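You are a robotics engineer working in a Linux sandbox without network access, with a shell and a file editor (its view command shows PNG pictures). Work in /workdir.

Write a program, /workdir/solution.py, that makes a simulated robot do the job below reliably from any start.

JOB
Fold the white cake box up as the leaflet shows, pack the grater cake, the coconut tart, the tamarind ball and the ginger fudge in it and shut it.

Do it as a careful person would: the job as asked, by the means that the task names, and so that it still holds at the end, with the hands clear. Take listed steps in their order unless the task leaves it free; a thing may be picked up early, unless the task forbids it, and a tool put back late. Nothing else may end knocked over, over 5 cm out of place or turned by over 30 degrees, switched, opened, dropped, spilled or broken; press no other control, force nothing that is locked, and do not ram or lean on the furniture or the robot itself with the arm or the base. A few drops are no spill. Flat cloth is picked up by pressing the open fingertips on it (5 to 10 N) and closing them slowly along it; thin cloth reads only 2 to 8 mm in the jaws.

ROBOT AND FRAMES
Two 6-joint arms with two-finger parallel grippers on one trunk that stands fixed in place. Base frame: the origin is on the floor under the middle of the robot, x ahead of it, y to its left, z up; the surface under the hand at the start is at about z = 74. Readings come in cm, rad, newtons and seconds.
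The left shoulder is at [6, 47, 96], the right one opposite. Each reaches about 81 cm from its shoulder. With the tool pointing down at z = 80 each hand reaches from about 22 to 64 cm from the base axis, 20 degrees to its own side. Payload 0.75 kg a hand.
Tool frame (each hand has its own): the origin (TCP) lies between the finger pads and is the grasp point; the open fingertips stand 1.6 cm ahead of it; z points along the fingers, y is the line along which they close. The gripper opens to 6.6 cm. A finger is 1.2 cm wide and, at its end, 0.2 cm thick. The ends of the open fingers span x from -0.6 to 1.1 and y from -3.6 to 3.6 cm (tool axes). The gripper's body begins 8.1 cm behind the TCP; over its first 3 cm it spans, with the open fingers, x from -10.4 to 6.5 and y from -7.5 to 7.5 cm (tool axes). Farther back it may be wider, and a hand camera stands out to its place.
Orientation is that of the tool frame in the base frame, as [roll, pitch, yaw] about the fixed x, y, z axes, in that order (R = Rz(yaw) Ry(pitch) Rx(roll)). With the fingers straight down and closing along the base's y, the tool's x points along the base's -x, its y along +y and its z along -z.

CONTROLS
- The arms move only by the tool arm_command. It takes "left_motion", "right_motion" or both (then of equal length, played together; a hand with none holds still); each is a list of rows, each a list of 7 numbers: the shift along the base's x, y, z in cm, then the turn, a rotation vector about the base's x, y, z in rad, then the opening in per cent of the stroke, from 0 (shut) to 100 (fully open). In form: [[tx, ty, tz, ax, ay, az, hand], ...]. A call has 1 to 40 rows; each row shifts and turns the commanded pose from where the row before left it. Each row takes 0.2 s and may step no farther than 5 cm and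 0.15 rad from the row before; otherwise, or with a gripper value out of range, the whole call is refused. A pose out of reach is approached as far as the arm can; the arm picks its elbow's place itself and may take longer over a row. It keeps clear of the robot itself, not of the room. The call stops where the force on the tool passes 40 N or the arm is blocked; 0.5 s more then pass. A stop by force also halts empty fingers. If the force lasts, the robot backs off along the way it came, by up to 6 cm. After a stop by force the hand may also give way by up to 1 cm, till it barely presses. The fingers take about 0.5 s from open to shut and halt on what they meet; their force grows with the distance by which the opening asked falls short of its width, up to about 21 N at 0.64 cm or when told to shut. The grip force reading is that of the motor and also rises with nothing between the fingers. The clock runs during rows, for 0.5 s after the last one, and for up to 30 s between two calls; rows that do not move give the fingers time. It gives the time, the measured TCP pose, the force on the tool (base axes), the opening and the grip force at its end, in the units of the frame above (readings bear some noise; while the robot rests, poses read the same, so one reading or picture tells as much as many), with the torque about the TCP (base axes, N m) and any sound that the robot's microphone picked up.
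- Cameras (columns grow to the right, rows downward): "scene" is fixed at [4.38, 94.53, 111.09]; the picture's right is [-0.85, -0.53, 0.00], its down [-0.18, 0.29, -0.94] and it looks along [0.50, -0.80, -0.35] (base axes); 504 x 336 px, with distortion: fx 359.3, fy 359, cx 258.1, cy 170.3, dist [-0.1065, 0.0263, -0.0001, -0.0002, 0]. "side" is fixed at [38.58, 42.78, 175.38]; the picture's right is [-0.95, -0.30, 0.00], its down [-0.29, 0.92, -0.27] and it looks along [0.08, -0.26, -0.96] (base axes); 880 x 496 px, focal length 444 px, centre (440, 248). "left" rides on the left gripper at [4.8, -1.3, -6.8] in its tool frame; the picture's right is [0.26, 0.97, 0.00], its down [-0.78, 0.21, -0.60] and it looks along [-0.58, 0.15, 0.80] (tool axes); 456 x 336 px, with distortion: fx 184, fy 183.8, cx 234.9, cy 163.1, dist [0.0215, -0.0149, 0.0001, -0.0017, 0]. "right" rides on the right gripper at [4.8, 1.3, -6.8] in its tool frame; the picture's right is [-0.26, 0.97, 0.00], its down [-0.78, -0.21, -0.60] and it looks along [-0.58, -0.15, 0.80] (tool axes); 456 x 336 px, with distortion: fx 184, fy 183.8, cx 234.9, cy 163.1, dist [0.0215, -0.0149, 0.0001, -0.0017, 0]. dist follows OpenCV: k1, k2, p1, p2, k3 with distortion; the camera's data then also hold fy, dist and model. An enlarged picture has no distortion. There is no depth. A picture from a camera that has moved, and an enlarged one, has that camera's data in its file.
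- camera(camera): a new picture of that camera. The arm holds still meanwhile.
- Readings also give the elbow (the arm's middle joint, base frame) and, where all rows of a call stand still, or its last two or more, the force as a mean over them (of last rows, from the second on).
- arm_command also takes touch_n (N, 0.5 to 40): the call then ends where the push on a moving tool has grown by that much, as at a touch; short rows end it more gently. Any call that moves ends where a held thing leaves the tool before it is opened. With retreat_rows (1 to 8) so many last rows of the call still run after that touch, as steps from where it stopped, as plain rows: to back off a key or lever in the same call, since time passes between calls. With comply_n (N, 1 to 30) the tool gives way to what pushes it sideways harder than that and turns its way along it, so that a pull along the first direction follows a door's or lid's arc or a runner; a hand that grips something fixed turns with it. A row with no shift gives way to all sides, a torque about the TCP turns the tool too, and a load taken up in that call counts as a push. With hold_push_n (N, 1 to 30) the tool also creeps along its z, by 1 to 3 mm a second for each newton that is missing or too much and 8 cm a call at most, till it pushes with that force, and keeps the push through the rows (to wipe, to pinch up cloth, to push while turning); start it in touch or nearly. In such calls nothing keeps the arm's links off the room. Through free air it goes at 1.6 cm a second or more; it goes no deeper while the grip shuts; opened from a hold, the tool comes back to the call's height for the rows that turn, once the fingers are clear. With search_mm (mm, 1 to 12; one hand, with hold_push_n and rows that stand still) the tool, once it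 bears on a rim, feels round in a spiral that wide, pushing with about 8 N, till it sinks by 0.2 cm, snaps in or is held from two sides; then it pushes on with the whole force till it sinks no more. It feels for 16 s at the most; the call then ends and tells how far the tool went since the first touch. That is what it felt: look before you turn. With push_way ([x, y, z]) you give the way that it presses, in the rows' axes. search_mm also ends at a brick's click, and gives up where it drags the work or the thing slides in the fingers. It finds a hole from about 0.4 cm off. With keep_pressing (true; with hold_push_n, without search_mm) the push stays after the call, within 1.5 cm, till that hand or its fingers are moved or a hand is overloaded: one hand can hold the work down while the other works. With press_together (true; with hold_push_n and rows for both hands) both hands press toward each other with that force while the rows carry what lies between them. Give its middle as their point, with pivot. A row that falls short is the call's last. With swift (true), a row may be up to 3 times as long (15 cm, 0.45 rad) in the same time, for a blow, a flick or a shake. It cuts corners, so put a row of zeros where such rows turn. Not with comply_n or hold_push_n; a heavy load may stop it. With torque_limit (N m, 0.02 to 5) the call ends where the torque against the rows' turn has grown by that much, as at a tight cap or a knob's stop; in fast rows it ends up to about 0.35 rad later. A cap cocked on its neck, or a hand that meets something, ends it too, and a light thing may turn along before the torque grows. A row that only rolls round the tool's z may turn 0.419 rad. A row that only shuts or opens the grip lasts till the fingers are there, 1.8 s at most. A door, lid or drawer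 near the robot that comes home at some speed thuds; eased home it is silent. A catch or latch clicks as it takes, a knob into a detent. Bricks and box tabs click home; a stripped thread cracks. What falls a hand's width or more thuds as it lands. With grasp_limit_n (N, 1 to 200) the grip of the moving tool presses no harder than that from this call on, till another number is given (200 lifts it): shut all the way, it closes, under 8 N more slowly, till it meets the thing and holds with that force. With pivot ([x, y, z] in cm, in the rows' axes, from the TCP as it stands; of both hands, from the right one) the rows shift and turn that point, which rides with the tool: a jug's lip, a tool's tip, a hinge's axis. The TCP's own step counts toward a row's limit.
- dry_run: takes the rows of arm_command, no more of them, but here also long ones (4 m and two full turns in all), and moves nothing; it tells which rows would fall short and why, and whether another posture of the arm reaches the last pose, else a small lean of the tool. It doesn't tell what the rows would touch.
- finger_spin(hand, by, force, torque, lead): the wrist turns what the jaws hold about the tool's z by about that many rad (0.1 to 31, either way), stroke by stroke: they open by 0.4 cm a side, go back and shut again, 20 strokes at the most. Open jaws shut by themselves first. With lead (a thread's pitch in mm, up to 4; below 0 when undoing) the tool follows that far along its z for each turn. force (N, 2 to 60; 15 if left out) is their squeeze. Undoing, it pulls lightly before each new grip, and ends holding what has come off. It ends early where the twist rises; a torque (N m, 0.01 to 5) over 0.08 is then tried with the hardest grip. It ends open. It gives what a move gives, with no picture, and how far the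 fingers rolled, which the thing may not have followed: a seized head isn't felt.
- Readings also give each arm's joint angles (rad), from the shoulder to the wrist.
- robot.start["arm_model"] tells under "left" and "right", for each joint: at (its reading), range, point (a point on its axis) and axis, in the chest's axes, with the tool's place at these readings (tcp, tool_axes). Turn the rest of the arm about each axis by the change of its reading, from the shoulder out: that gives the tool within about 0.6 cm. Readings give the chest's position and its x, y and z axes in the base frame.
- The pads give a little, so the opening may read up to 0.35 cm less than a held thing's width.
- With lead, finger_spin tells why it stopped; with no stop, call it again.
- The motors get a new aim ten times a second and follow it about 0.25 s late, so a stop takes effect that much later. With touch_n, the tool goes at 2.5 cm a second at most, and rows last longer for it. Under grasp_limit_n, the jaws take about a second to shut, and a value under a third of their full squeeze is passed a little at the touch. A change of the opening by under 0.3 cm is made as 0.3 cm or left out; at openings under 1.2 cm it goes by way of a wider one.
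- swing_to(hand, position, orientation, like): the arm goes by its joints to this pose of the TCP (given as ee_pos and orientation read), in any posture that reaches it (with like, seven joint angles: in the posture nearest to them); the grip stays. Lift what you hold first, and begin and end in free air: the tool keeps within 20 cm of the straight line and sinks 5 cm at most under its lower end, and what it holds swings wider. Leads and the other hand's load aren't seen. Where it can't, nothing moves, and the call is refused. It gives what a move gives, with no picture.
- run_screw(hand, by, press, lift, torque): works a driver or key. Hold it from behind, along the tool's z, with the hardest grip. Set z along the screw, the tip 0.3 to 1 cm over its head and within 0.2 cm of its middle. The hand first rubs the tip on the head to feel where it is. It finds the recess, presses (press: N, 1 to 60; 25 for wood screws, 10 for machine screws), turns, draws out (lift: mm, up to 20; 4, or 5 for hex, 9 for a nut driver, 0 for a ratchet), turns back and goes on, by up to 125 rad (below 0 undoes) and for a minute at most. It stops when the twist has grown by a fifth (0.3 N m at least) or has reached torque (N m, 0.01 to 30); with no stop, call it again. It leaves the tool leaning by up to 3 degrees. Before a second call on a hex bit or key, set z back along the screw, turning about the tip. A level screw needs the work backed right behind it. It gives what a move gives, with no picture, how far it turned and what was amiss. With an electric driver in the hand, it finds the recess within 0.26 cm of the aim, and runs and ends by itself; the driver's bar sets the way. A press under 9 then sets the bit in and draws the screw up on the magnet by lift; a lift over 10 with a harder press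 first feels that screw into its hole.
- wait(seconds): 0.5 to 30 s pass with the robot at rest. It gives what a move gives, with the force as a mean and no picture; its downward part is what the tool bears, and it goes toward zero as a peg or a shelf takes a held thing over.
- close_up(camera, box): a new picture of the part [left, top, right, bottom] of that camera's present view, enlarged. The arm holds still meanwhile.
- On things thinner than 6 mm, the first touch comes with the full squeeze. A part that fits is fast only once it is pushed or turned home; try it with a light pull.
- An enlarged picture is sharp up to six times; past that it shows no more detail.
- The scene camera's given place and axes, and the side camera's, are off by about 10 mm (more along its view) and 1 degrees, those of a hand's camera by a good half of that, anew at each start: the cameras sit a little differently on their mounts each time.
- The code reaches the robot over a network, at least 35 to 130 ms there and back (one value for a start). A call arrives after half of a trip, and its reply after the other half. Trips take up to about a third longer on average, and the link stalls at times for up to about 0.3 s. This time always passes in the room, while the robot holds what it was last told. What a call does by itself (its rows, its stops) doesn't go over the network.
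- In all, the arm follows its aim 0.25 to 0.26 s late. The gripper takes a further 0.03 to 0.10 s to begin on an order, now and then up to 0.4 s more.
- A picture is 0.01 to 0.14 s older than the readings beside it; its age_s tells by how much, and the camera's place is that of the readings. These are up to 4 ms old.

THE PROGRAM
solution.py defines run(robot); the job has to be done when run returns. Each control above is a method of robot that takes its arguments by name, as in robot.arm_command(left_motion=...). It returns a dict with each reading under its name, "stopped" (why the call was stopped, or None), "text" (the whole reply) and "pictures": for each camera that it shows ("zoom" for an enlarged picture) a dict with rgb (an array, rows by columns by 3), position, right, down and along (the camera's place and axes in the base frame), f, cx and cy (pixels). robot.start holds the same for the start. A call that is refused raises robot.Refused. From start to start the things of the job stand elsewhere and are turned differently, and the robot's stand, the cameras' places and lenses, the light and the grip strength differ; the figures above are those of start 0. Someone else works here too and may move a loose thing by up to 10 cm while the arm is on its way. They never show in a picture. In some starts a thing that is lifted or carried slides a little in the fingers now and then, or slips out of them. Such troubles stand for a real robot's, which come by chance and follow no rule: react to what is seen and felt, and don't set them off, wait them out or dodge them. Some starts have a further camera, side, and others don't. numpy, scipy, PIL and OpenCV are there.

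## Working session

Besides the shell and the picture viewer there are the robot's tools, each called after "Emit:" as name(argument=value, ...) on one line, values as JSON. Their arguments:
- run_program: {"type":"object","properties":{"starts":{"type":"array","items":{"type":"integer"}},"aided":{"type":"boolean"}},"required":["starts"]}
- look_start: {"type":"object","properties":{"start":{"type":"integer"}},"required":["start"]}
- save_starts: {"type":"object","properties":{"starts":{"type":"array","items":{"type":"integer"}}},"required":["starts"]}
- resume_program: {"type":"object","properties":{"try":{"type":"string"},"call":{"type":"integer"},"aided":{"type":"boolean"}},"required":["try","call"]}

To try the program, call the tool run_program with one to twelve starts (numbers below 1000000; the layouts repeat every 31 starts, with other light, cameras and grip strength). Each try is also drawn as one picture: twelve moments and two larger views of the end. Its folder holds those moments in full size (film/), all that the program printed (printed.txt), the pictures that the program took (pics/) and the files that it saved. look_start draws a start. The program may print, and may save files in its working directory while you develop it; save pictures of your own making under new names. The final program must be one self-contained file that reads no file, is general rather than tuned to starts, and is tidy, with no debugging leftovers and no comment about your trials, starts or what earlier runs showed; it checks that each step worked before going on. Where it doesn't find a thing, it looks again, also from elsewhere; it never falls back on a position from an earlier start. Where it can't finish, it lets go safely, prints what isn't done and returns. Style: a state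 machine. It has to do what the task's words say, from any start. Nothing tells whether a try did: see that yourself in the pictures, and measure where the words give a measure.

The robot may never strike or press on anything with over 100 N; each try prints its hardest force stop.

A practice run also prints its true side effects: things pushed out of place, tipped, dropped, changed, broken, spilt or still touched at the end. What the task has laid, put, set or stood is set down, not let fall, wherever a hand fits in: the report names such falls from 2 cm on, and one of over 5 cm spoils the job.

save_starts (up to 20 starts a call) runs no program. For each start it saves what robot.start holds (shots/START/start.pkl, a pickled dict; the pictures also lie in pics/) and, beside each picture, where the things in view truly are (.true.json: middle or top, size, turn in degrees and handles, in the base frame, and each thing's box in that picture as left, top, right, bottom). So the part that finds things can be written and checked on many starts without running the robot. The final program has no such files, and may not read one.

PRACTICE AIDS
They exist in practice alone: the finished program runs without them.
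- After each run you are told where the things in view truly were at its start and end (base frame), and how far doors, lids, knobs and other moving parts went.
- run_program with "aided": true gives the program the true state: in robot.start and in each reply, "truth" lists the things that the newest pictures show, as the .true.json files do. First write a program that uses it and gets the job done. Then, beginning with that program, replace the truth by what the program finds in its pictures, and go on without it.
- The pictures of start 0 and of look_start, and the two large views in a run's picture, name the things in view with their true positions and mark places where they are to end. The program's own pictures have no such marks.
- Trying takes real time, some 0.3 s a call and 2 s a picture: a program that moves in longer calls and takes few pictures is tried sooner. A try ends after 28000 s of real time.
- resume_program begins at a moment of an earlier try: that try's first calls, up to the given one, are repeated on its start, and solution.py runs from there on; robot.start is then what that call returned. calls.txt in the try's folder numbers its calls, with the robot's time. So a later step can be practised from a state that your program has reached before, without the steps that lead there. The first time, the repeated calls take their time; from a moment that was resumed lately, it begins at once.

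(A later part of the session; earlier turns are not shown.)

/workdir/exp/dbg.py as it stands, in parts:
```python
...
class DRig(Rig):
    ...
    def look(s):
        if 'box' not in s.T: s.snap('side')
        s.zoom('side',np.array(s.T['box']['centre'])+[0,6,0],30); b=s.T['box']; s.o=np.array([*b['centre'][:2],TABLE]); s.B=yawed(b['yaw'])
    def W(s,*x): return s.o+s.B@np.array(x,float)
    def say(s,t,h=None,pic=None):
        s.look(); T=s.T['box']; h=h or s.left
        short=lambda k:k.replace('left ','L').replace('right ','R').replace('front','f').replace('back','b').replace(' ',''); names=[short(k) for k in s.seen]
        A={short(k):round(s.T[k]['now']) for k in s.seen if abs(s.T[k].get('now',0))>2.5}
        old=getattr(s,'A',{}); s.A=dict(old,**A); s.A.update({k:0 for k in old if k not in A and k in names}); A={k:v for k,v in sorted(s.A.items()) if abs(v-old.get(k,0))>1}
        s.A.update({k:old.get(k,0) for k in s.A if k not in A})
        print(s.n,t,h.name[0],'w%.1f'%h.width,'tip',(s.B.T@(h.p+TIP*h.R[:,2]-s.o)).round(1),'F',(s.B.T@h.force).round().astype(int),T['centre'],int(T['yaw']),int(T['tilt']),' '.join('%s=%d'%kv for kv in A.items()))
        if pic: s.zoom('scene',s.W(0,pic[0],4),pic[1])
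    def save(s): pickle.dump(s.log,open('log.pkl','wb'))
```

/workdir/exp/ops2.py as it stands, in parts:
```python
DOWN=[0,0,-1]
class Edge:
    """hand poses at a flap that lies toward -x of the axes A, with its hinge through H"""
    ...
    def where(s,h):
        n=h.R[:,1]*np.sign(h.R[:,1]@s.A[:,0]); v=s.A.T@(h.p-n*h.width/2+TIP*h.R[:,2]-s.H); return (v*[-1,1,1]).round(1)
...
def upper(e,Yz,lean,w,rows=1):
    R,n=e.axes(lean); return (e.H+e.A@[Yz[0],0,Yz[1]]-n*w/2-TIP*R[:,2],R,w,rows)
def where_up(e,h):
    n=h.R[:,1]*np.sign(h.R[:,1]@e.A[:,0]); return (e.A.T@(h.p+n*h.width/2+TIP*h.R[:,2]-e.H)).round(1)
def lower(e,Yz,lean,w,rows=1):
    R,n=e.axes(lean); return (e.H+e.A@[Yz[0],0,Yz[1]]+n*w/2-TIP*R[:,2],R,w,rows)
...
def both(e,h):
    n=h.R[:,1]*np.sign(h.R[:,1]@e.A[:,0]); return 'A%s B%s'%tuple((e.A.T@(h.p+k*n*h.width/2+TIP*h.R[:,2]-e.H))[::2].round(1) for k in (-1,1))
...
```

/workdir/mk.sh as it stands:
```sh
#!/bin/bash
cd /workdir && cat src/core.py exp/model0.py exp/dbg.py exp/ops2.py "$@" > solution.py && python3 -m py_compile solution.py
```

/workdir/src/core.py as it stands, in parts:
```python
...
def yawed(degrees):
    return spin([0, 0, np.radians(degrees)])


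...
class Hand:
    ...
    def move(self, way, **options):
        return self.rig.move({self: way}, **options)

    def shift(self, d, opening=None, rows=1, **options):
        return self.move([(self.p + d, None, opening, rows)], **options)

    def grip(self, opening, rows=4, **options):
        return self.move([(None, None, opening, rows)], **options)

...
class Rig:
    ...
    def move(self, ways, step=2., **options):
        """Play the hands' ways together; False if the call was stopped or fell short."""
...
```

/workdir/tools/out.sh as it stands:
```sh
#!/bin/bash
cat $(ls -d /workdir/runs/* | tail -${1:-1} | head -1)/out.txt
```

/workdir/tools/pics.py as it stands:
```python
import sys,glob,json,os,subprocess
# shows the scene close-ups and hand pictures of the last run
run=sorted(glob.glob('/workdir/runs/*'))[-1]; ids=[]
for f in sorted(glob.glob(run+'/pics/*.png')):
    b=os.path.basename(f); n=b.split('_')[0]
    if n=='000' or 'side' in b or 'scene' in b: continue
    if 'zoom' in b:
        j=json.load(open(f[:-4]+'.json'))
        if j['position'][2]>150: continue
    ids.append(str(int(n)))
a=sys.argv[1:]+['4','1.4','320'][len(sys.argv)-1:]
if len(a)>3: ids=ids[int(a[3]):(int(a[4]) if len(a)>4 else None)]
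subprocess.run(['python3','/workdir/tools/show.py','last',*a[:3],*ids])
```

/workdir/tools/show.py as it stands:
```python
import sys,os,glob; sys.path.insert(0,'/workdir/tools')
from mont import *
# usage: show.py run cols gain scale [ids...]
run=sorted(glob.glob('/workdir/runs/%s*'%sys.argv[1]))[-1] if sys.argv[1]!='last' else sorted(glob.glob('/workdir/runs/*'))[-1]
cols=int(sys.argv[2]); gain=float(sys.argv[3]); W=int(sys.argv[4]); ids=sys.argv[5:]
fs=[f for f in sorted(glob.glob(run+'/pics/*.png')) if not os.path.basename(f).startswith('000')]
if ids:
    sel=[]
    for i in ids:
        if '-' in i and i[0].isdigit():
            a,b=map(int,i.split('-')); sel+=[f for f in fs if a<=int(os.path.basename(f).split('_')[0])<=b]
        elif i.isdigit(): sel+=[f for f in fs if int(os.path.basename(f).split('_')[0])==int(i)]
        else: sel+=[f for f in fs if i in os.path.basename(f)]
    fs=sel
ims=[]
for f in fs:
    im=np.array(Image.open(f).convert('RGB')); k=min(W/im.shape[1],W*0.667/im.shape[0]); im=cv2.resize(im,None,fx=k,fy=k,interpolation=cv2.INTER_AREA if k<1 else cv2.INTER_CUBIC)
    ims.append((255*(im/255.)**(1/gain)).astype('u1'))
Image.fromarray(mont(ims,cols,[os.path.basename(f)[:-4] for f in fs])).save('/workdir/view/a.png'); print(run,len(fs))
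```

Emit:
resume_program(try="071_start0", call=267, aided=true)

```text
start 0: the program ran to its end; ended at 538 s after 24 calls; force stops 0; side effects: sweet box front is still touched; sweet box roll is still touched; sweet box inner is still touched; picture: runs/078_start0/film.png
truly, at the start (base frame, cm): white cake box middle [41.0, 19.8, 74.1], turned 17.0 degrees; grater cake middle [45.0, -8.2, 75.5], turned -69.0 degrees; white cake box inside top [41.0, 19.9, 74.3], turned 17.0 degrees; coconut tart middle [47.3, -15.9, 75.4], turned -73.0 degrees; tamarind ball middle [53.0, -5.7, 75.7], turned -73.0 degrees; ginger fudge middle [55.4, -13.4, 75.4], turned 7.0 degrees; white cake box left side middle [30.9, 16.7, 74.1], turned to 0.0 degrees (shut 90.0, open 0.0); white cake box left front ear middle [34.1, 5.9, 74.1], turned to -0.0 degrees (shut 90.0, open 0.0); white cake box front wall middle [44.2, 9.1, 74.1], turned to -0.0 degrees (shut 90.0, open 0.0); white cake box wall top middle [45.0, 6.4, 74.1], turned to -0.0 degrees (shut 90.0, open 0.0); white cake box left back ear middle [27.7, 27.3, 74.1], turned to 0.0 degrees (shut 90.0, open 0.0); cooling tray middle [50.2, -10.8, 74.6], turned -73.0 degrees; white cake box inner wall middle [45.8, 3.8, 74.1], turned to 0.0 degrees (shut 90.0, open 0.0); white cake box back wall middle [37.9, 30.4, 74.1], turned to -0.0 degrees (shut 90.0, open 0.0); white cake box right side middle [51.2, 22.8, 74.1], turned to 0.0 degrees (shut 90.0, open 0.0); white cake box right front ear middle [54.4, 12.0, 74.1], turned to -0.0 degrees (shut 90.0, open 0.0)
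truly, at the end (base frame, cm): white cake box middle [38.8, 21.9, 74.2], turned -3.0 degrees; grater cake middle [45.0, -9.0, 75.5], turned -70.0 degrees; white cake box inside top [38.8, 22.1, 74.3], turned -3.0 degrees; coconut tart middle [47.3, -15.9, 75.4], turned -73.0 degrees; tamarind ball middle [53.0, -5.7, 75.7], turned -73.0 degrees; ginger fudge middle [55.4, -13.4, 75.4], turned 7.0 degrees; white cake box front wall middle [38.3, 12.2, 76.4], turned to 65.0 degrees (shut 90.0, open 0.0); white cake box wall top middle [38.2, 11.1, 78.9], turned to 1.6 degrees (shut 90.0, open 0.0); white cake box inner wall middle [38.2, 10.8, 81.6], turned to 19.5 degrees (shut 90.0, open 0.0); white cake box left front ear middle [32.6, 13.6, 77.1], turned to 83.2 degrees (shut 90.0, open 0.0); white cake box right front ear middle [44.1, 13.0, 77.1], turned to 83.3 degrees (shut 90.0, open 0.0); white cake box left side middle [30.2, 22.4, 76.6], turned to 79.2 degrees (shut 90.0, open 0.0); white cake box right side middle [47.4, 21.5, 76.6], turned to 79.4 degrees (shut 90.0, open 0.0); white cake box left back ear middle [33.3, 31.2, 77.1], turned to 76.6 degrees (shut 90.0, open 0.0); white cake box right back ear middle [45.2, 30.5, 77.1], turned to 78.5 degrees (shut 90.0, open 0.0); white cake box back wall middle [39.4, 33.1, 74.2], turned to -0.5 degrees (shut 90.0, open 0.0)
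truly, parts that move: white cake box left side turns from 90 (shut) to 0 (open) degrees: 0 at the start, 0 to 82.1 on the way, 79.2 at the end; white cake box left front ear turns from 90 (shut) to 0 (open) degrees: -0 at the start, -0 to 96.3 on the way, 83.2 at the end; white cake box front wall turns from 90 (shut) to 0 (open) degrees: -0 at the start, -0 to 91.2 on the way, 65 at the end; white cake box wall top turns from 90 (shut) to 0 (open) degrees: -0 at the start, -0 to 23.3 on the way, 1.6 at the end; white cake box left back ear turns from 90 (shut) to 0 (open) degrees: 0 at the start, 0 to 76.9 on the way, 76.6 at the end; white cake box inner wall turns from 90 (shut) to 0 (open) degrees: 0 at the start, 0 to 73.5 on the way, 19.5 at the end; white cake box back wall turns from 90 (shut) to 0 (open) degrees: -0 at the start, -0.7 to -0 on the way, -0.5 at the end; white cake box right side turns from 90 (shut) to 0 (open) degrees: 0 at the start, 0 to 82 on the way, 79.4 at the end
```

```bash
cd /workdir && tools/out.sh; tail -1 $(ls -d runs/* | tail -1)/calls.txt | cut -c1-150; python3 tools/pics.py 4 1.4 340
```

```text
4 F1 A[-5.5  5.7] B[-5.1  5.8] l w0.4 tip [ 0.  -6.3  5.8] F [-5 12 22] [39.4, 22.6, 74.1] -5 0 Lbear=77 Lfear=96 Lside=80 Rbear=79 Rfear=96 Rside=80 fwall=91 innerwall=73 walltop=23
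8 F2 A[-11.5   4.8] B[-6.2  3.3] l w5.5 tip [ -0.6 -10.4   4.1] F [-6  4  2] [39.1, 23.1, 74.2] -6 0 Lfear=80 Lside=82 Rfear=80 Rside=82 fwall=47 innerwall=54 walltop=12
11 down A[-11.2   1.5] B[-5.9  0.2] l w5.5 tip [ -0.8 -10.9   0.8] F [-7  5 16] [39.2, 23.9, 74.2] -6 0 Lfear=78 Rfear=78 fwall=42 innerwall=46
12  l w5.5 tip [ -0.8 -10.9   0.8] F [-7  5 16] [39.2, 23.9, 74.2] -6 0 
15 near A[-9.6  0.9] B[-6.4  0.2] l w3.2 tip [ -0.7 -10.2   0.5] F [-6  0 13] [39.3, 23.8, 74.2] -4 0 Lfear=84 Lside=79 Rfear=84 Rside=79 fwall=66
17 squeezed A[-8.7  1.4] B[-8.4  1.4] l w0.3 tip [-0.3 -9.2  1.4] F [-8 13 10] [39.2, 22.2, 74.2] -1 0 Lfear=87 Rfear=87 fwall=80 innerwall=19 walltop=0
20 lean A[-9.1  1.4] B[-8.8  1.4] l w0.3 tip [-0.2 -9.3  1.4] F [-1  9 15] [39.3, 21.9, 74.2] -3 0 fwall=74
23 lean A[-9.3  1.3] B[-9.   1.4] l w0.3 tip [-0.1 -9.5  1.4] F [ 0 10 17] [38.8, 21.9, 74.2] -3 0 Lfear=83 Rfear=83 fwall=65
291 537.6 s close_up
/workdir/runs/078_start0 7
```

View /workdir/view/a.png

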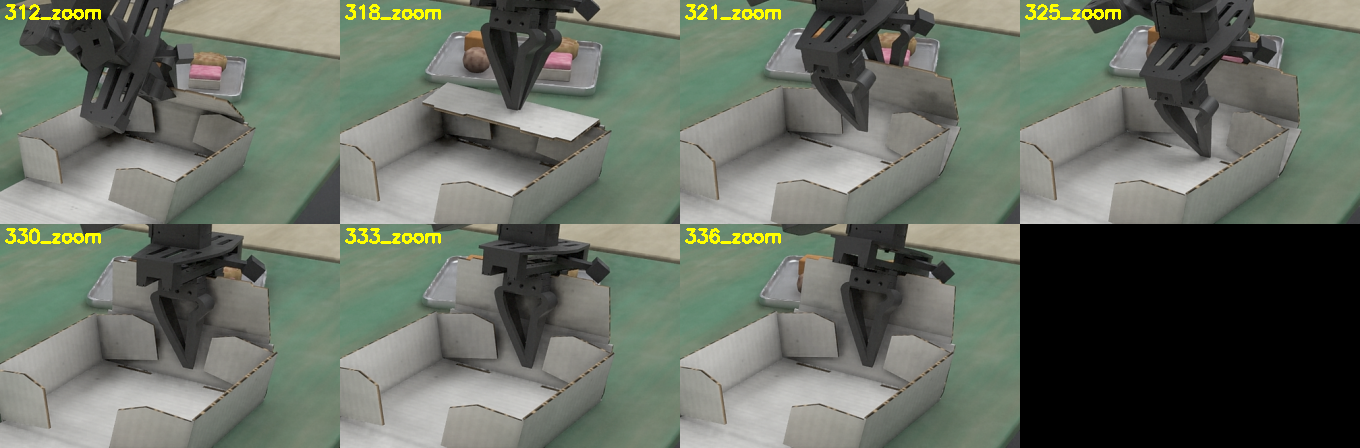

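```bash
cd /workdir && grep -n "arm_command" runs/078_start0/calls.txt | tail -12 | head -3 | cut -c1-100; cat > exp/e52.py <<'EOF'
def run(robot):
    r=DRig(robot); r.look(); h=r.left; h.opening=.6; X=(r.B.T@(h.tip-r.o))[0]
    e=Edge(r.W(X,0,0),r.B@yawed(90)); K=dict(hold_push_n=12,push_way=DOWN)
    r.say('start %s'%both(e,h))
    def about2(lean,w,rows,dy=0,**k):
        P=where_up(e,h)[::2]+[dy,0]; h.move([upper(e,P,lean,w,rows)],**k); r.say('F2 %s'%both(e,h),pic=(-8,8))
    about2(0,.6,4,**K); about2(-15,.6,4,**K); about2(-25,.6,4,**K); about2(-25,2,4,**K); about2(-25,3.5,4,**K); about2(-25,5,4,**K)
    r.save()
EOF
./mk.sh exp/e52.py; sed -n 266,274p runs/078_start0/calls.txt | cut -c1-80
```

```text
259:259 510.0 s arm_command
260:260 510.9 s arm_command
261:261 513.1 s arm_command
266 517.2 s close_up
267 517.3 s close_up
268 517.4 s camera
269 517.4 s close_up
270 522.2 s arm_command
271 522.3 s close_up
272 522.4 s camera
273 522.4 s close_up
274 526.0 s arm_command
```

Emit:
resume_program(try="078_start0", call=272, aided=true)

```text
start 0: the program ran to its end; ended at 532 s after 21 calls; force stops 0; side effects: sweet box inner is still touched; picture: runs/079_start0/film.png
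truly, at the start (base frame, cm): white cake box middle [41.0, 19.8, 74.1], turned 17.0 degrees; grater cake middle [45.0, -8.2, 75.5], turned -69.0 degrees; white cake box inside top [41.0, 19.9, 74.3], turned 17.0 degrees; coconut tart middle [47.3, -15.9, 75.4], turned -73.0 degrees; tamarind ball middle [53.0, -5.7, 75.7], turned -73.0 degrees; ginger fudge middle [55.4, -13.4, 75.4], turned 7.0 degrees; white cake box left side middle [30.9, 16.7, 74.1], turned to 0.0 degrees (shut 90.0, open 0.0); white cake box left front ear middle [34.1, 5.9, 74.1], turned to -0.0 degrees (shut 90.0, open 0.0); white cake box front wall middle [44.2, 9.1, 74.1], turned to -0.0 degrees (shut 90.0, open 0.0); white cake box wall top middle [45.0, 6.4, 74.1], turned to -0.0 degrees (shut 90.0, open 0.0); white cake box left back ear middle [27.7, 27.3, 74.1], turned to 0.0 degrees (shut 90.0, open 0.0); cooling tray middle [50.2, -10.8, 74.6], turned -73.0 degrees; white cake box inner wall middle [45.8, 3.8, 74.1], turned to 0.0 degrees (shut 90.0, open 0.0); white cake box back wall middle [37.9, 30.4, 74.1], turned to -0.0 degrees (shut 90.0, open 0.0); white cake box right side middle [51.2, 22.8, 74.1], turned to 0.0 degrees (shut 90.0, open 0.0); white cake box right front ear middle [54.4, 12.0, 74.1], turned to -0.0 degrees (shut 90.0, open 0.0)
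truly, at the end (base frame, cm): white cake box middle [39.7, 18.1, 74.2], turned -5.0 degrees; grater cake middle [45.0, -9.0, 75.5], turned -70.0 degrees; white cake box inside top [39.7, 18.3, 74.3], turned -5.0 degrees; coconut tart middle [47.3, -15.9, 75.4], turned -73.0 degrees; tamarind ball middle [53.0, -5.7, 75.7], turned -73.0 degrees; ginger fudge middle [55.4, -13.4, 75.4], turned 7.0 degrees; white cake box inner wall middle [39.1, 11.3, 78.1], turned to 110.7 degrees (shut 90.0, open 0.0); white cake box wall top middle [38.9, 9.4, 79.4], turned to 23.4 degrees (shut 90.0, open 0.0); white cake box front wall middle [38.9, 9.4, 76.6], turned to 88.0 degrees (shut 90.0, open 0.0); white cake box left front ear middle [33.5, 10.2, 76.8], turned to 89.3 degrees (shut 90.0, open 0.0); white cake box right front ear middle [44.3, 9.3, 76.8], turned to 89.3 degrees (shut 90.0, open 0.0); white cake box left side middle [31.4, 18.8, 76.6], turned to 85.5 degrees (shut 90.0, open 0.0); white cake box right side middle [48.0, 17.3, 76.6], turned to 85.4 degrees (shut 90.0, open 0.0); white cake box left back ear middle [34.8, 27.5, 76.9], turned to 76.6 degrees (shut 90.0, open 0.0); white cake box right back ear middle [46.1, 26.4, 76.9], turned to 78.5 degrees (shut 90.0, open 0.0); white cake box back wall middle [40.7, 29.2, 74.2], turned to -0.8 degrees (shut 90.0, open 0.0)
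truly, parts that move: white cake box left side turns from 90 (shut) to 0 (open) degrees: 0 at the start, 0 to 85.5 on the way, 85.5 at the end; white cake box left front ear turns from 90 (shut) to 0 (open) degrees: -0 at the start, -0 to 96.3 on the way, 89.3 at the end; white cake box front wall turns from 90 (shut) to 0 (open) degrees: -0 at the start, -0 to 91.2 on the way, 88 at the end; white cake box wall top turns from 90 (shut) to 0 (open) degrees: -0 at the start, -0 to 27.1 on the way, 23.4 at the end; white cake box left back ear turns from 90 (shut) to 0 (open) degrees: 0 at the start, 0 to 76.9 on the way, 76.6 at the end; white cake box inner wall turns from 90 (shut) to 0 (open) degrees: 0 at the start, 0 to 110.7 on the way, 110.7 at the end; white cake box back wall turns from 90 (shut) to 0 (open) degrees: -0 at the start, -0.9 to -0 on the way, -0.8 at the end; white cake box right side turns from 90 (shut) to 0 (open) degrees: 0 at the start, 0 to 85.4 on the way, 85.4 at the end
```

```bash
cd /workdir && tools/out.sh; tail -1 $(ls -d runs/* | tail -1)/calls.txt | cut -c1-150; python3 tools/pics.py 4 1.4 340
```

```text
3 start A[-6.5  5.7] B[-6.1  5.8] l w0.4 tip [ 0.  -6.3  5.8] F [-6 11 20] [39.4, 22.6, 74.1] -5 0 Lbear=77 Lfear=96 Lside=80 Rbear=79 Rfear=96 Rside=80 fwall=91 innerwall=74 walltop=23
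5 F2 A[-6.9  4.9] B[-6.4  4.9] l w0.5 tip [-0.2 -6.6  4.9] F [ 9 -3 14] [39.3, 22.6, 74.1] -5 0 Lfear=89 Lside=82 Rfear=89 Rside=82 fwall=88 innerwall=91 walltop=27
8 F2 A[-7.2  4.5] B[-6.6  4.4] l w0.6 tip [-0.5 -6.6  4.4] F [ 4 -1 12] [39.5, 22.3, 74.2] -5 0 innerwall=98
11 F2 A[-7.3  4.2] B[-6.7  4. ] l w0.7 tip [-0.5 -6.5  4.1] F [ 3 -1  7] [39.8, 22.1, 74.2] -5 0 
14 F2 A[-8.3  3.9] B[-6.4  3. ] l w2.1 tip [-0.5 -5.9  3.4] F [-11   9  15] [40.0, 21.1, 74.2] -5 0 Lside=84 Rside=84 innerwall=109
17 F2 A[-9.7  4.1] B[-6.5  2.6] l w3.5 tip [-0.6 -5.3  3.3] F [-8  8  9] [40.1, 19.7, 74.2] -5 0 innerwall=106 walltop=24
20 F2 A[-10.9   3.4] B[-6.4  1.3] l w5.0 tip [-0.8 -4.2  2.4] F [-6  6  6] [39.7, 18.1, 74.2] -5 0 Lside=86 innerwall=111
293 531.8 s close_up
/workdir/runs/079_start0 6
```

View /workdir/view/a.png

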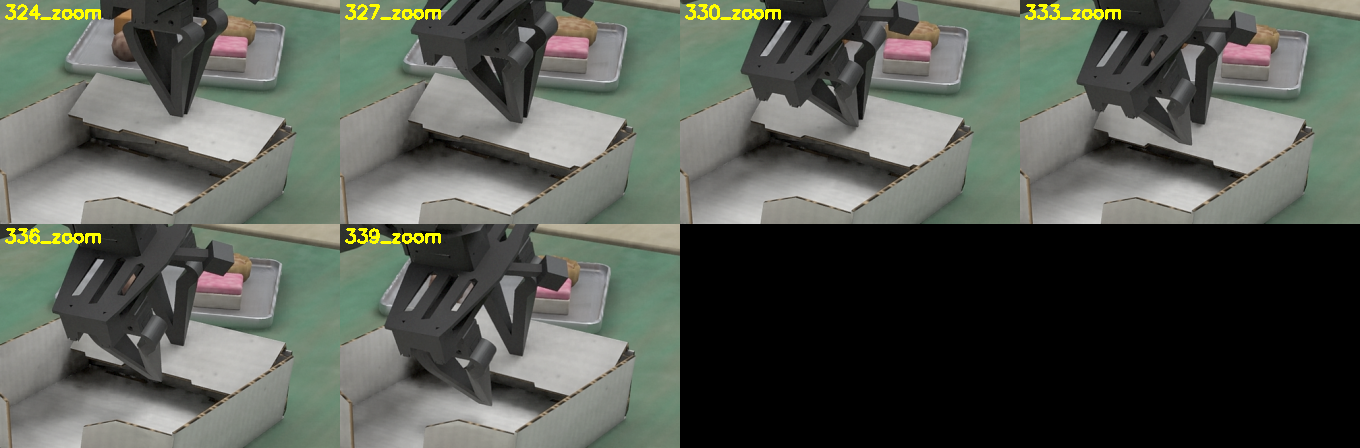

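```bash
cd /workdir && cat > exp/e53.py <<'EOF'
def run(robot):
    r=DRig(robot); r.look(); h=r.left; h.opening=0; X=(r.B.T@(h.tip-r.o))[0]
    e=Edge(r.W(X,0,0),r.B@yawed(90)); s=2.8; d=lambda a:np.array([-np.cos(np.radians(a)),np.sin(np.radians(a))])
    H=(e.A.T@(h.tip-e.H))[::2]-s*d(142); K=dict(hold_push_n=12,push_way=DOWN)
    F1=lambda th,lean,w,rows=2:lower(e,H+s*d(th),lean,w,rows)
    F2=lambda th,lean,w,rows=2:upper(e,H+s*d(th),lean,w,rows)
    h.move([F1(147,-45,1.2,3),F1(157,-30,3,3),F1(168,-10,4.2,3),F1(180,12,4.2,3),F1(180,12,0,6),F1(180,12,0,2),
            F2(180,-15,0,4),F2(180,-42,0,4),F2(180,-42,5.5,12),F2(180,-25,5.5,4),F2(185,-5,5.5,4)]); r.say('F2 %s'%both(e,h),pic=(-8,10))
    for k in range(4):
        h.shift(e.A@[-.25,0,0],rows=5,**K); z=where_up(e,h)[2]; r.say('down %s'%both(e,h))
        if z<3.6: break
    P=where_up(e,h)[::2]; r.say('',pic=(-8,10))
    h.move([upper(e,P,-10,2.6,5)],hold_push_n=8,push_way=DOWN); r.say('near %s'%both(e,h))
    Q=e.where(h)[::2]*[-1,1]
    h.move([lower(e,Q,0,1.4,6),lower(e,Q,4,0,6)],hold_push_n=6,push_way=DOWN); r.say('squeezed %s'%both(e,h),pic=(-8,10))
    for lean in (12,20):
        Q=e.where(h)[::2]*[-1,1]; h.move([lower(e,Q,lean,0,6)],hold_push_n=15,push_way=DOWN); r.say('lean %s'%both(e,h),pic=(-8,10))
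    r.save()
EOF
./mk.sh exp/e53.py
```

```text
(no output)
```

Emit:
resume_program(try="071_start0", call=267, aided=true)

```text
start 0: the program ran to its end; ended at 539 s after 22 calls; force stops 0; side effects: sweet box front is still touched; sweet box roll is still touched; sweet box inner is still touched; picture: runs/080_start0/film.png
truly, at the start (base frame, cm): white cake box middle [41.0, 19.8, 74.1], turned 17.0 degrees; grater cake middle [45.0, -8.2, 75.5], turned -69.0 degrees; white cake box inside top [41.0, 19.9, 74.3], turned 17.0 degrees; coconut tart middle [47.3, -15.9, 75.4], turned -73.0 degrees; tamarind ball middle [53.0, -5.7, 75.7], turned -73.0 degrees; ginger fudge middle [55.4, -13.4, 75.4], turned 7.0 degrees; white cake box left side middle [30.9, 16.7, 74.1], turned to 0.0 degrees (shut 90.0, open 0.0); white cake box left front ear middle [34.1, 5.9, 74.1], turned to -0.0 degrees (shut 90.0, open 0.0); white cake box front wall middle [44.2, 9.1, 74.1], turned to -0.0 degrees (shut 90.0, open 0.0); white cake box wall top middle [45.0, 6.4, 74.1], turned to -0.0 degrees (shut 90.0, open 0.0); white cake box left back ear middle [27.7, 27.3, 74.1], turned to 0.0 degrees (shut 90.0, open 0.0); cooling tray middle [50.2, -10.8, 74.6], turned -73.0 degrees; white cake box inner wall middle [45.8, 3.8, 74.1], turned to 0.0 degrees (shut 90.0, open 0.0); white cake box back wall middle [37.9, 30.4, 74.1], turned to -0.0 degrees (shut 90.0, open 0.0); white cake box right side middle [51.2, 22.8, 74.1], turned to 0.0 degrees (shut 90.0, open 0.0); white cake box right front ear middle [54.4, 12.0, 74.1], turned to -0.0 degrees (shut 90.0, open 0.0)
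truly, at the end (base frame, cm): white cake box middle [39.1, 23.0, 74.2], turned -3.0 degrees; grater cake middle [45.0, -9.0, 75.5], turned -70.0 degrees; white cake box inside top [39.2, 23.1, 74.3], turned -3.0 degrees; coconut tart middle [47.3, -15.9, 75.4], turned -73.0 degrees; tamarind ball middle [53.0, -5.7, 75.7], turned -73.0 degrees; ginger fudge middle [55.4, -13.4, 75.4], turned 7.0 degrees; white cake box front wall middle [38.6, 13.1, 76.3], turned to 59.8 degrees (shut 90.0, open 0.0); white cake box wall top middle [38.5, 11.7, 78.7], turned to 5.8 degrees (shut 90.0, open 0.0); white cake box left front ear middle [33.1, 14.6, 76.9], turned to 83.8 degrees (shut 90.0, open 0.0); white cake box inner wall middle [38.5, 11.6, 81.4], turned to 25.8 degrees (shut 90.0, open 0.0); white cake box right front ear middle [44.2, 14.0, 76.9], turned to 83.9 degrees (shut 90.0, open 0.0); white cake box left side middle [30.7, 23.4, 76.6], turned to 83.0 degrees (shut 90.0, open 0.0); white cake box right side middle [47.6, 22.5, 76.6], turned to 83.2 degrees (shut 90.0, open 0.0); white cake box left back ear middle [33.8, 32.2, 76.9], turned to 76.5 degrees (shut 90.0, open 0.0); white cake box right back ear middle [45.4, 31.5, 76.9], turned to 78.4 degrees (shut 90.0, open 0.0); white cake box back wall middle [39.7, 34.1, 74.2], turned to -0.6 degrees (shut 90.0, open 0.0)
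truly, parts that move: white cake box left side turns from 90 (shut) to 0 (open) degrees: 0 at the start, 0 to 85 on the way, 83 at the end; white cake box left front ear turns from 90 (shut) to 0 (open) degrees: -0 at the start, -0 to 93.7 on the way, 83.8 at the end; white cake box front wall turns from 90 (shut) to 0 (open) degrees: -0 at the start, -0 to 91.2 on the way, 59.8 at the end; white cake box wall top turns from 90 (shut) to 0 (open) degrees: -0 at the start, -0 to 31.4 on the way, 5.8 at the end; white cake box left back ear turns from 90 (shut) to 0 (open) degrees: 0 at the start, 0 to 76.9 on the way, 76.5 at the end; white cake box inner wall turns from 90 (shut) to 0 (open) degrees: 0 at the start, 0 to 111.8 on the way, 25.8 at the end; white cake box back wall turns from 90 (shut) to 0 (open) degrees: -0 at the start, -0.6 to -0 on the way, -0.6 at the end; white cake box right side turns from 90 (shut) to 0 (open) degrees: 0 at the start, 0 to 85 on the way, 83.2 at the end
```

```bash
cd /workdir && tools/out.sh; tail -1 $(ls -d runs/* | tail -1)/calls.txt | cut -c1-150; python3 tools/pics.py 3 1.4 400
```

```text
5 F2 A[-10.9   4.4] B[-5.4  3.9] l w5.5 tip [-0.3 -8.8  4.1] F [-7  8  4] [39.3, 22.2, 74.2] -6 0 Lbear=77 Lfear=89 Lside=84 Rbear=79 Rfear=89 Rside=84 fwall=88 innerwall=100 walltop=26
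9 down A[-11.    2.9] B[-5.4  2.5] l w5.5 tip [-0.4 -8.7  2.7] F [-8  8 11] [39.3, 22.1, 74.1] -6 0 innerwall=112 walltop=31
10  l w5.5 tip [-0.4 -8.7  2.7] F [-8  8 11] [39.3, 22.1, 74.1] -6 0 
13 near A[-8.5  2. ] B[-5.9  1.5] l w2.7 tip [ -0.7 -11.    1.7] F [ 8 -8  1] [39.3, 25.3, 74.2] -5 0 Lfear=84 Rfear=84 fwall=56 innerwall=60 walltop=13
15 squeezed A[-8.1  1.7] B[-7.5  1.8] l w0.6 tip [-0.4 -9.5  1.7] F [-8 11  8] [39.4, 23.3, 74.2] -2 0 Lfear=87 Rfear=87 fwall=75 innerwall=24 walltop=6
18 lean A[-8.4  1.5] B[-7.7  1.6] l w0.7 tip [-0.3 -9.8  1.5] F [-3 11 15] [39.4, 23.3, 74.2] -2 0 Lfear=85 Rfear=85 fwall=66 innerwall=26 walltop=8
21 lean A[-8.7  1. ] B[-8.1  1.2] l w0.7 tip [-0.3 -9.8  1.1] F [-2 12 15] [39.1, 23.0, 74.2] -3 0 fwall=60 walltop=6
289 538.7 s close_up
/workdir/runs/080_start0 6
```

View /workdir/view/a.png

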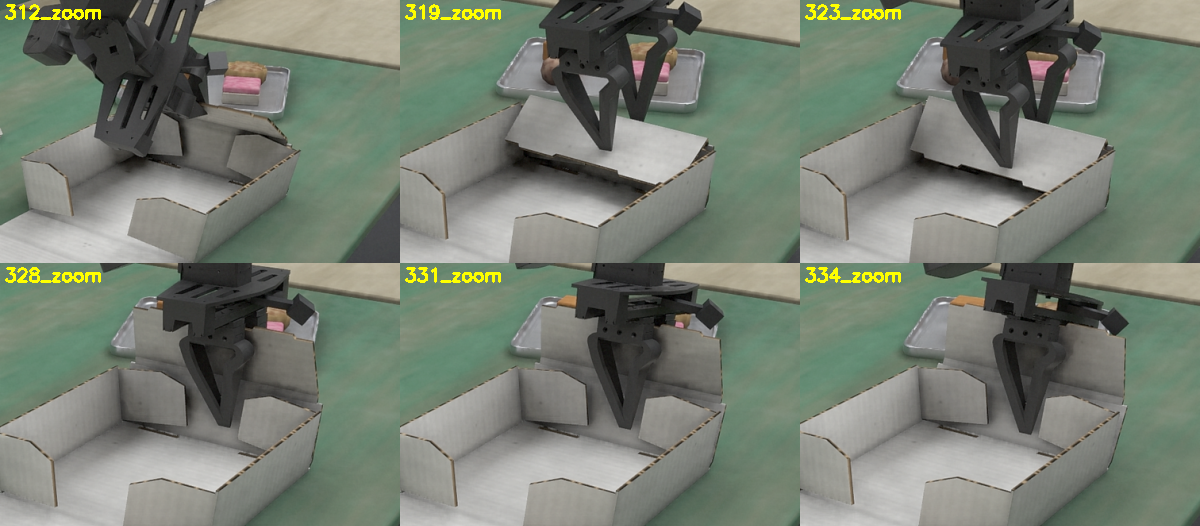

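```bash
cd /workdir && cat > exp/e54.py <<'EOF'
def run(robot):
    r=DRig(robot); r.look(); h=r.left; h.opening=0; X=(r.B.T@(h.tip-r.o))[0]
    e=Edge(r.W(X,0,0),r.B@yawed(90)); s=2.8; d=lambda a:np.array([-np.cos(np.radians(a)),np.sin(np.radians(a))])
    H=(e.A.T@(h.tip-e.H))[::2]-s*d(142)
    F1=lambda th,lean,w,rows=2:lower(e,H+s*d(th)+[0,.6*min(1,(lean+50)/50)],lean,w,rows)
    h.move([F1(147,-45,1.2,3),F1(157,-30,3,3),F1(168,-10,4.2,3),F1(180,14,4.2,3),F1(180,14,0,6),F1(180,0,0,3)]); r.say('F1 %s'%both(e,h),pic=(-8,10))
    Y=where_up(e,h)[0]; F2=lambda dy,z,lean,w,rows=2:upper(e,(Y+dy,z),lean,w,rows)
    h.move([F2(0,5.2,-32,0,5),F2(0,5.2,-32,5.5,12),F2(0,5,-15,5.5,3),F2(-.1,4.7,0,5.5,3),F2(-.1,4.7,0,3.4,6)]); r.say('F2 %s'%both(e,h),pic=(-8,10))
    Y=e.where(h)[0]*-1; F1=lambda z,w,lean=0,rows=3:lower(e,(Y,z),lean,w,rows)
    h.move([F1(3.9,2.9),F1(3.3,2.4),F1(2.8,1.8)]); r.say('V %s'%both(e,h),pic=(-8,10))
    h.move([F1(2.5,1.2),F1(2.3,0,0,6)]); r.say('squeezed %s'%both(e,h),pic=(-8,10))
    for lean in (8,16):
        Q=e.where(h)[::2]*[-1,1]; h.move([lower(e,Q,lean,0,6)],hold_push_n=15,push_way=DOWN); r.say('lean %s'%both(e,h),pic=(-8,10))
    r.save()
EOF
./mk.sh exp/e54.py
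```

```text
(no output)
```

Emit:
resume_program(try="071_start0", call=267, aided=true)

```text
start 0: the program ran to its end; ended at 539 s after 21 calls; force stops 0; side effects: sweet box front is still touched; sweet box inner is still touched; picture: runs/081_start0/film.png
truly, at the start (base frame, cm): white cake box middle [41.0, 19.8, 74.1], turned 17.0 degrees; grater cake middle [45.0, -8.2, 75.5], turned -69.0 degrees; white cake box inside top [41.0, 19.9, 74.3], turned 17.0 degrees; coconut tart middle [47.3, -15.9, 75.4], turned -73.0 degrees; tamarind ball middle [53.0, -5.7, 75.7], turned -73.0 degrees; ginger fudge middle [55.4, -13.4, 75.4], turned 7.0 degrees; white cake box left side middle [30.9, 16.7, 74.1], turned to 0.0 degrees (shut 90.0, open 0.0); white cake box left front ear middle [34.1, 5.9, 74.1], turned to -0.0 degrees (shut 90.0, open 0.0); white cake box front wall middle [44.2, 9.1, 74.1], turned to -0.0 degrees (shut 90.0, open 0.0); white cake box wall top middle [45.0, 6.4, 74.1], turned to -0.0 degrees (shut 90.0, open 0.0); white cake box left back ear middle [27.7, 27.3, 74.1], turned to 0.0 degrees (shut 90.0, open 0.0); cooling tray middle [50.2, -10.8, 74.6], turned -73.0 degrees; white cake box inner wall middle [45.8, 3.8, 74.1], turned to 0.0 degrees (shut 90.0, open 0.0); white cake box back wall middle [37.9, 30.4, 74.1], turned to -0.0 degrees (shut 90.0, open 0.0); white cake box right side middle [51.2, 22.8, 74.1], turned to 0.0 degrees (shut 90.0, open 0.0); white cake box right front ear middle [54.4, 12.0, 74.1], turned to -0.0 degrees (shut 90.0, open 0.0)
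truly, at the end (base frame, cm): white cake box middle [38.6, 19.7, 74.3], turned -2.0 degrees; grater cake middle [45.0, -9.0, 75.5], turned -70.0 degrees; white cake box inside top [38.6, 19.9, 74.4], turned -2.0 degrees; coconut tart middle [47.3, -15.9, 75.4], turned -73.0 degrees; tamarind ball middle [53.0, -5.7, 75.7], turned -73.0 degrees; ginger fudge middle [55.4, -13.4, 75.4], turned 7.0 degrees; white cake box wall top middle [38.3, 11.2, 79.0], turned to 94.5 degrees (shut 90.0, open 0.0); white cake box front wall middle [38.3, 11.0, 76.6], turned to 88.7 degrees (shut 90.0, open 0.0); white cake box inner wall middle [38.4, 12.5, 76.8], turned to 65.5 degrees (shut 90.0, open 0.0); white cake box left front ear middle [33.1, 11.5, 76.6], turned to 89.5 degrees (shut 90.0, open 0.0); white cake box right front ear middle [43.6, 11.1, 76.6], turned to 89.5 degrees (shut 90.0, open 0.0); white cake box left side middle [30.5, 20.0, 76.8], turned to 89.8 degrees (shut 90.0, open 0.0); white cake box right side middle [46.8, 19.4, 76.8], turned to 89.8 degrees (shut 90.0, open 0.0); white cake box left back ear middle [33.5, 28.8, 76.9], turned to 76.7 degrees (shut 90.0, open 0.0); white cake box right back ear middle [44.4, 28.3, 76.9], turned to 78.6 degrees (shut 90.0, open 0.0); white cake box back wall middle [39.1, 30.8, 74.4], turned to -2.1 degrees (shut 90.0, open 0.0)
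truly, parts that move: white cake box left side turns from 90 (shut) to 0 (open) degrees: 0 at the start, 0 to 89.8 on the way, 89.8 at the end; white cake box left front ear turns from 90 (shut) to 0 (open) degrees: -0 at the start, -0 to 93.7 on the way, 89.5 at the end; white cake box front wall turns from 90 (shut) to 0 (open) degrees: -0 at the start, -0 to 91.2 on the way, 88.7 at the end; white cake box wall top turns from 90 (shut) to 0 (open) degrees: -0 at the start, -0 to 95 on the way, 94.5 at the end; white cake box left back ear turns from 90 (shut) to 0 (open) degrees: 0 at the start, 0 to 76.9 on the way, 76.7 at the end; white cake box inner wall turns from 90 (shut) to 0 (open) degrees: 0 at the start, 0 to 65.5 on the way, 65.5 at the end; white cake box back wall turns from 90 (shut) to 0 (open) degrees: -0 at the start, -2.1 to -0 on the way, -2.1 at the end; white cake box right side turns from 90 (shut) to 0 (open) degrees: 0 at the start, 0 to 89.8 on the way, 89.8 at the end
```

```bash
cd /workdir && tools/out.sh; tail -1 $(ls -d runs/* | tail -1)/calls.txt | cut -c1-150; python3 tools/pics.py 3 1.4 400 1
```

```text
4 F1 A[-5.6  4.9] B[-5.6  4.9] l w0.0 tip [-0.3 -6.   4.9] F [ 9 -7  3] [38.9, 22.0, 74.2] -5 0 Lbear=77 Lfear=93 Lside=85 Rbear=79 Rfear=93 Rside=85 fwall=89 innerwall=44 walltop=61
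8 F2 A[-9.1  4.6] B[-5.5  4.6] l w3.5 tip [-0.2 -7.4  4.6] F [10 -9 -1] [39.1, 21.7, 74.2] -5 0 Lfear=90 Lside=87 Rfear=90 Rside=87 innerwall=41 walltop=68
  ! 10 stopped in row 9 (left hand): the held thing left the tool; the commanded pose is now the measured one
11 V A[-9.   2.9] B[-7.2  2.9] l w1.8 tip [-0.3 -8.2  2.9] F [ 5 -5  3] [39.1, 21.7, 74.2] -5 0 Lside=90 Rside=90 innerwall=65 walltop=95
14 squeezed A[-9.6  2.9] B[-8.   2.9] l w1.7 tip [-0.3 -8.2  2.9] F [-9 14 13] [39.2, 21.0, 74.1] -3 0 
17 lean A[-10.2   2.8] B[-8.6  3. ] l w1.6 tip [-0.2 -8.3  2.9] F [-7 15 17] [39.2, 20.4, 74.4] -3 1 
20 lean A[-11.    2.6] B[-9.4  3.1] l w1.7 tip [-0.1 -8.3  2.9] F [-2 13 16] [38.6, 19.7, 74.3] -2 1 
288 538.6 s close_up
/workdir/runs/081_start0 6
```

View /workdir/view/a.png

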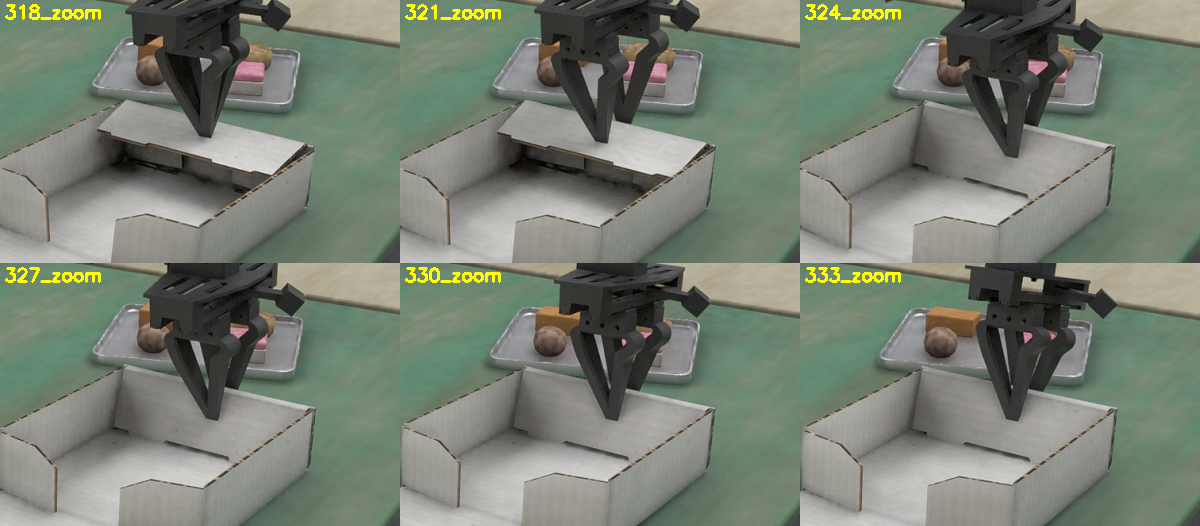

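```bash
cd /workdir && sed -n 276,282p runs/081_start0/calls.txt | cut -c1-80; cat > exp/e55.py <<'EOF'
def run(robot):
    r=DRig(robot); r.look(); h=r.left; h.opening=1.8; X=(r.B.T@(h.tip-r.o))[0]
    e=Edge(r.W(X,0,0),r.B@yawed(90)); r.say('start %s'%both(e,h))
    Y=e.where(h)[0]*-1; F1=lambda z,w,lean=0,rows=3:lower(e,(Y,z),lean,w,rows)
    h.move([F1(2.6,2.4),F1(1.3,2.4,0,6)]); r.say('low %s'%both(e,h),pic=(-8,10))
    h.move([F1(1.3,0,0,10)]); h.grip(0,4); r.say('squeezed %s'%both(e,h),pic=(-8,10))
    for lean in (10,-10):
        Q=e.where(h)[::2]*[-1,1]; h.move([lower(e,Q,lean,0,6)]); r.say('lean %s'%both(e,h),pic=(-8,10))
    h.grip(4,4); r.say('open',pic=(-8,10))
    r.save()
EOF
./mk.sh exp/e55.py
```

```text
276 529.1 s close_up
277 532.1 s arm_command
278 532.1 s close_up
279 532.2 s close_up
280 534.6 s arm_command
281 534.6 s close_up
282 534.7 s close_up
```

Emit:
resume_program(try="081_start0", call=278, aided=true)

```text
start 0: the program ran to its end; ended at 546 s after 20 calls; force stops 0; side effects: none; picture: runs/082_start0/film.png
truly, at the start (base frame, cm): white cake box middle [41.0, 19.8, 74.1], turned 17.0 degrees; grater cake middle [45.0, -8.2, 75.5], turned -69.0 degrees; white cake box inside top [41.0, 19.9, 74.3], turned 17.0 degrees; coconut tart middle [47.3, -15.9, 75.4], turned -73.0 degrees; tamarind ball middle [53.0, -5.7, 75.7], turned -73.0 degrees; ginger fudge middle [55.4, -13.4, 75.4], turned 7.0 degrees; white cake box left side middle [30.9, 16.7, 74.1], turned to 0.0 degrees (shut 90.0, open 0.0); white cake box left front ear middle [34.1, 5.9, 74.1], turned to -0.0 degrees (shut 90.0, open 0.0); white cake box front wall middle [44.2, 9.1, 74.1], turned to -0.0 degrees (shut 90.0, open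 0.0); white cake box wall top middle [45.0, 6.4, 74.1], turned to -0.0 degrees (shut 90.0, open 0.0); white cake box left back ear middle [27.7, 27.3, 74.1], turned to 0.0 degrees (shut 90.0, open 0.0); cooling tray middle [50.2, -10.8, 74.6], turned -73.0 degrees; white cake box inner wall middle [45.8, 3.8, 74.1], turned to 0.0 degrees (shut 90.0, open 0.0); white cake box back wall middle [37.9, 30.4, 74.1], turned to -0.0 degrees (shut 90.0, open 0.0); white cake box right side middle [51.2, 22.8, 74.1], turned to 0.0 degrees (shut 90.0, open 0.0); white cake box right front ear middle [54.4, 12.0, 74.1], turned to -0.0 degrees (shut 90.0, open 0.0)
truly, at the end (base frame, cm): white cake box middle [38.2, 20.3, 74.2], turned -3.0 degrees; grater cake middle [45.0, -9.0, 75.5], turned -70.0 degrees; white cake box inside top [38.2, 20.4, 74.3], turned -3.0 degrees; coconut tart middle [47.3, -15.9, 75.4], turned -73.0 degrees; tamarind ball middle [53.0, -5.7, 75.7], turned -73.0 degrees; ginger fudge middle [55.4, -13.4, 75.4], turned 7.0 degrees; white cake box inner wall middle [37.9, 12.3, 76.8], turned to 99.0 degrees (shut 90.0, open 0.0); white cake box front wall middle [37.8, 11.6, 76.6], turned to 89.5 degrees (shut 90.0, open 0.0); white cake box wall top middle [37.8, 11.9, 79.1], turned to 80.0 degrees (shut 90.0, open 0.0); white cake box left front ear middle [32.6, 12.2, 76.6], turned to 89.6 degrees (shut 90.0, open 0.0); white cake box right front ear middle [43.1, 11.7, 76.6], turned to 89.6 degrees (shut 90.0, open 0.0); white cake box left side middle [30.1, 20.6, 76.6], turned to 89.6 degrees (shut 90.0, open 0.0); white cake box right side middle [46.4, 19.9, 76.6], turned to 89.7 degrees (shut 90.0, open 0.0); white cake box left back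 ear middle [33.2, 29.5, 76.6], turned to 76.6 degrees (shut 90.0, open 0.0); white cake box right back ear middle [44.1, 28.9, 76.6], turned to 78.4 degrees (shut 90.0, open 0.0); white cake box back wall middle [38.8, 31.4, 74.2], turned to -0.0 degrees (shut 90.0, open 0.0)
truly, parts that move: white cake box left side turns from 90 (shut) to 0 (open) degrees: 0 at the start, 0 to 90 on the way, 89.6 at the end; white cake box left front ear turns from 90 (shut) to 0 (open) degrees: -0 at the start, -0 to 93.7 on the way, 89.6 at the end; white cake box front wall turns from 90 (shut) to 0 (open) degrees: -0 at the start, -0 to 91.2 on the way, 89.5 at the end; white cake box wall top turns from 90 (shut) to 0 (open) degrees: -0 at the start, -0 to 96.8 on the way, 80 at the end; white cake box left back ear turns from 90 (shut) to 0 (open) degrees: 0 at the start, 0 to 76.9 on the way, 76.6 at the end; white cake box inner wall turns from 90 (shut) to 0 (open) degrees: 0 at the start, 0 to 104.8 on the way, 99 at the end; white cake box back wall turns from 90 (shut) to 0 (open) degrees: -0 at the start, -1.9 to 0.2 on the way, -0 at the end; white cake box right side turns from 90 (shut) to 0 (open) degrees: 0 at the start, 0 to 90 on the way, 89.7 at the end
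```

```bash
cd /workdir && tools/out.sh; tail -1 $(ls -d runs/* | tail -1)/calls.txt | cut -c1-150; python3 tools/pics.py 3 1.4 400 -5
```

```text
3 start A[-9.1  2.9] B[-7.3  2.9] l w1.8 tip [-0.3 -8.2  2.9] F [ 5 -4  2] [39.1, 21.7, 74.2] -5 0 Lbear=77 Lfear=90 Lside=90 Rbear=79 Rfear=90 Rside=90 fwall=89 innerwall=65 walltop=95
5 low A[-9.3  1.5] B[-6.8  1.5] l w2.4 tip [-0.2 -7.9  1.5] F [ 4 -4  9] [39.0, 21.6, 74.1] -4 0 innerwall=62 walltop=97
10 squeezed A[-9.6  1.4] B[-7.9  1.4] l w1.7 tip [-0.3 -8.2  1.4] F [-6  9  9] [39.0, 21.2, 74.1] -3 0 innerwall=89 walltop=79
13 lean A[-10.1   1.4] B[-9.   1.6] l w1.2 tip [-0.2 -8.5  1.5] F [-6 12  9] [38.7, 20.7, 74.5] -2 3 innerwall=105 walltop=70
  ! 15 heard: click, click
16 lean A[-10.8   1.3] B[-9.7  1.1] l w1.2 tip [-0.4 -8.8  1.2] F [10 -8  1] [38.3, 20.3, 74.2] -3 0 innerwall=100 walltop=80
19 open l w4.0 tip [-0.5 -8.9  1.1] F [ 7 -7 -3] [38.2, 20.3, 74.2] -3 0 
298 546.1 s close_up
/workdir/runs/082_start0 5
```

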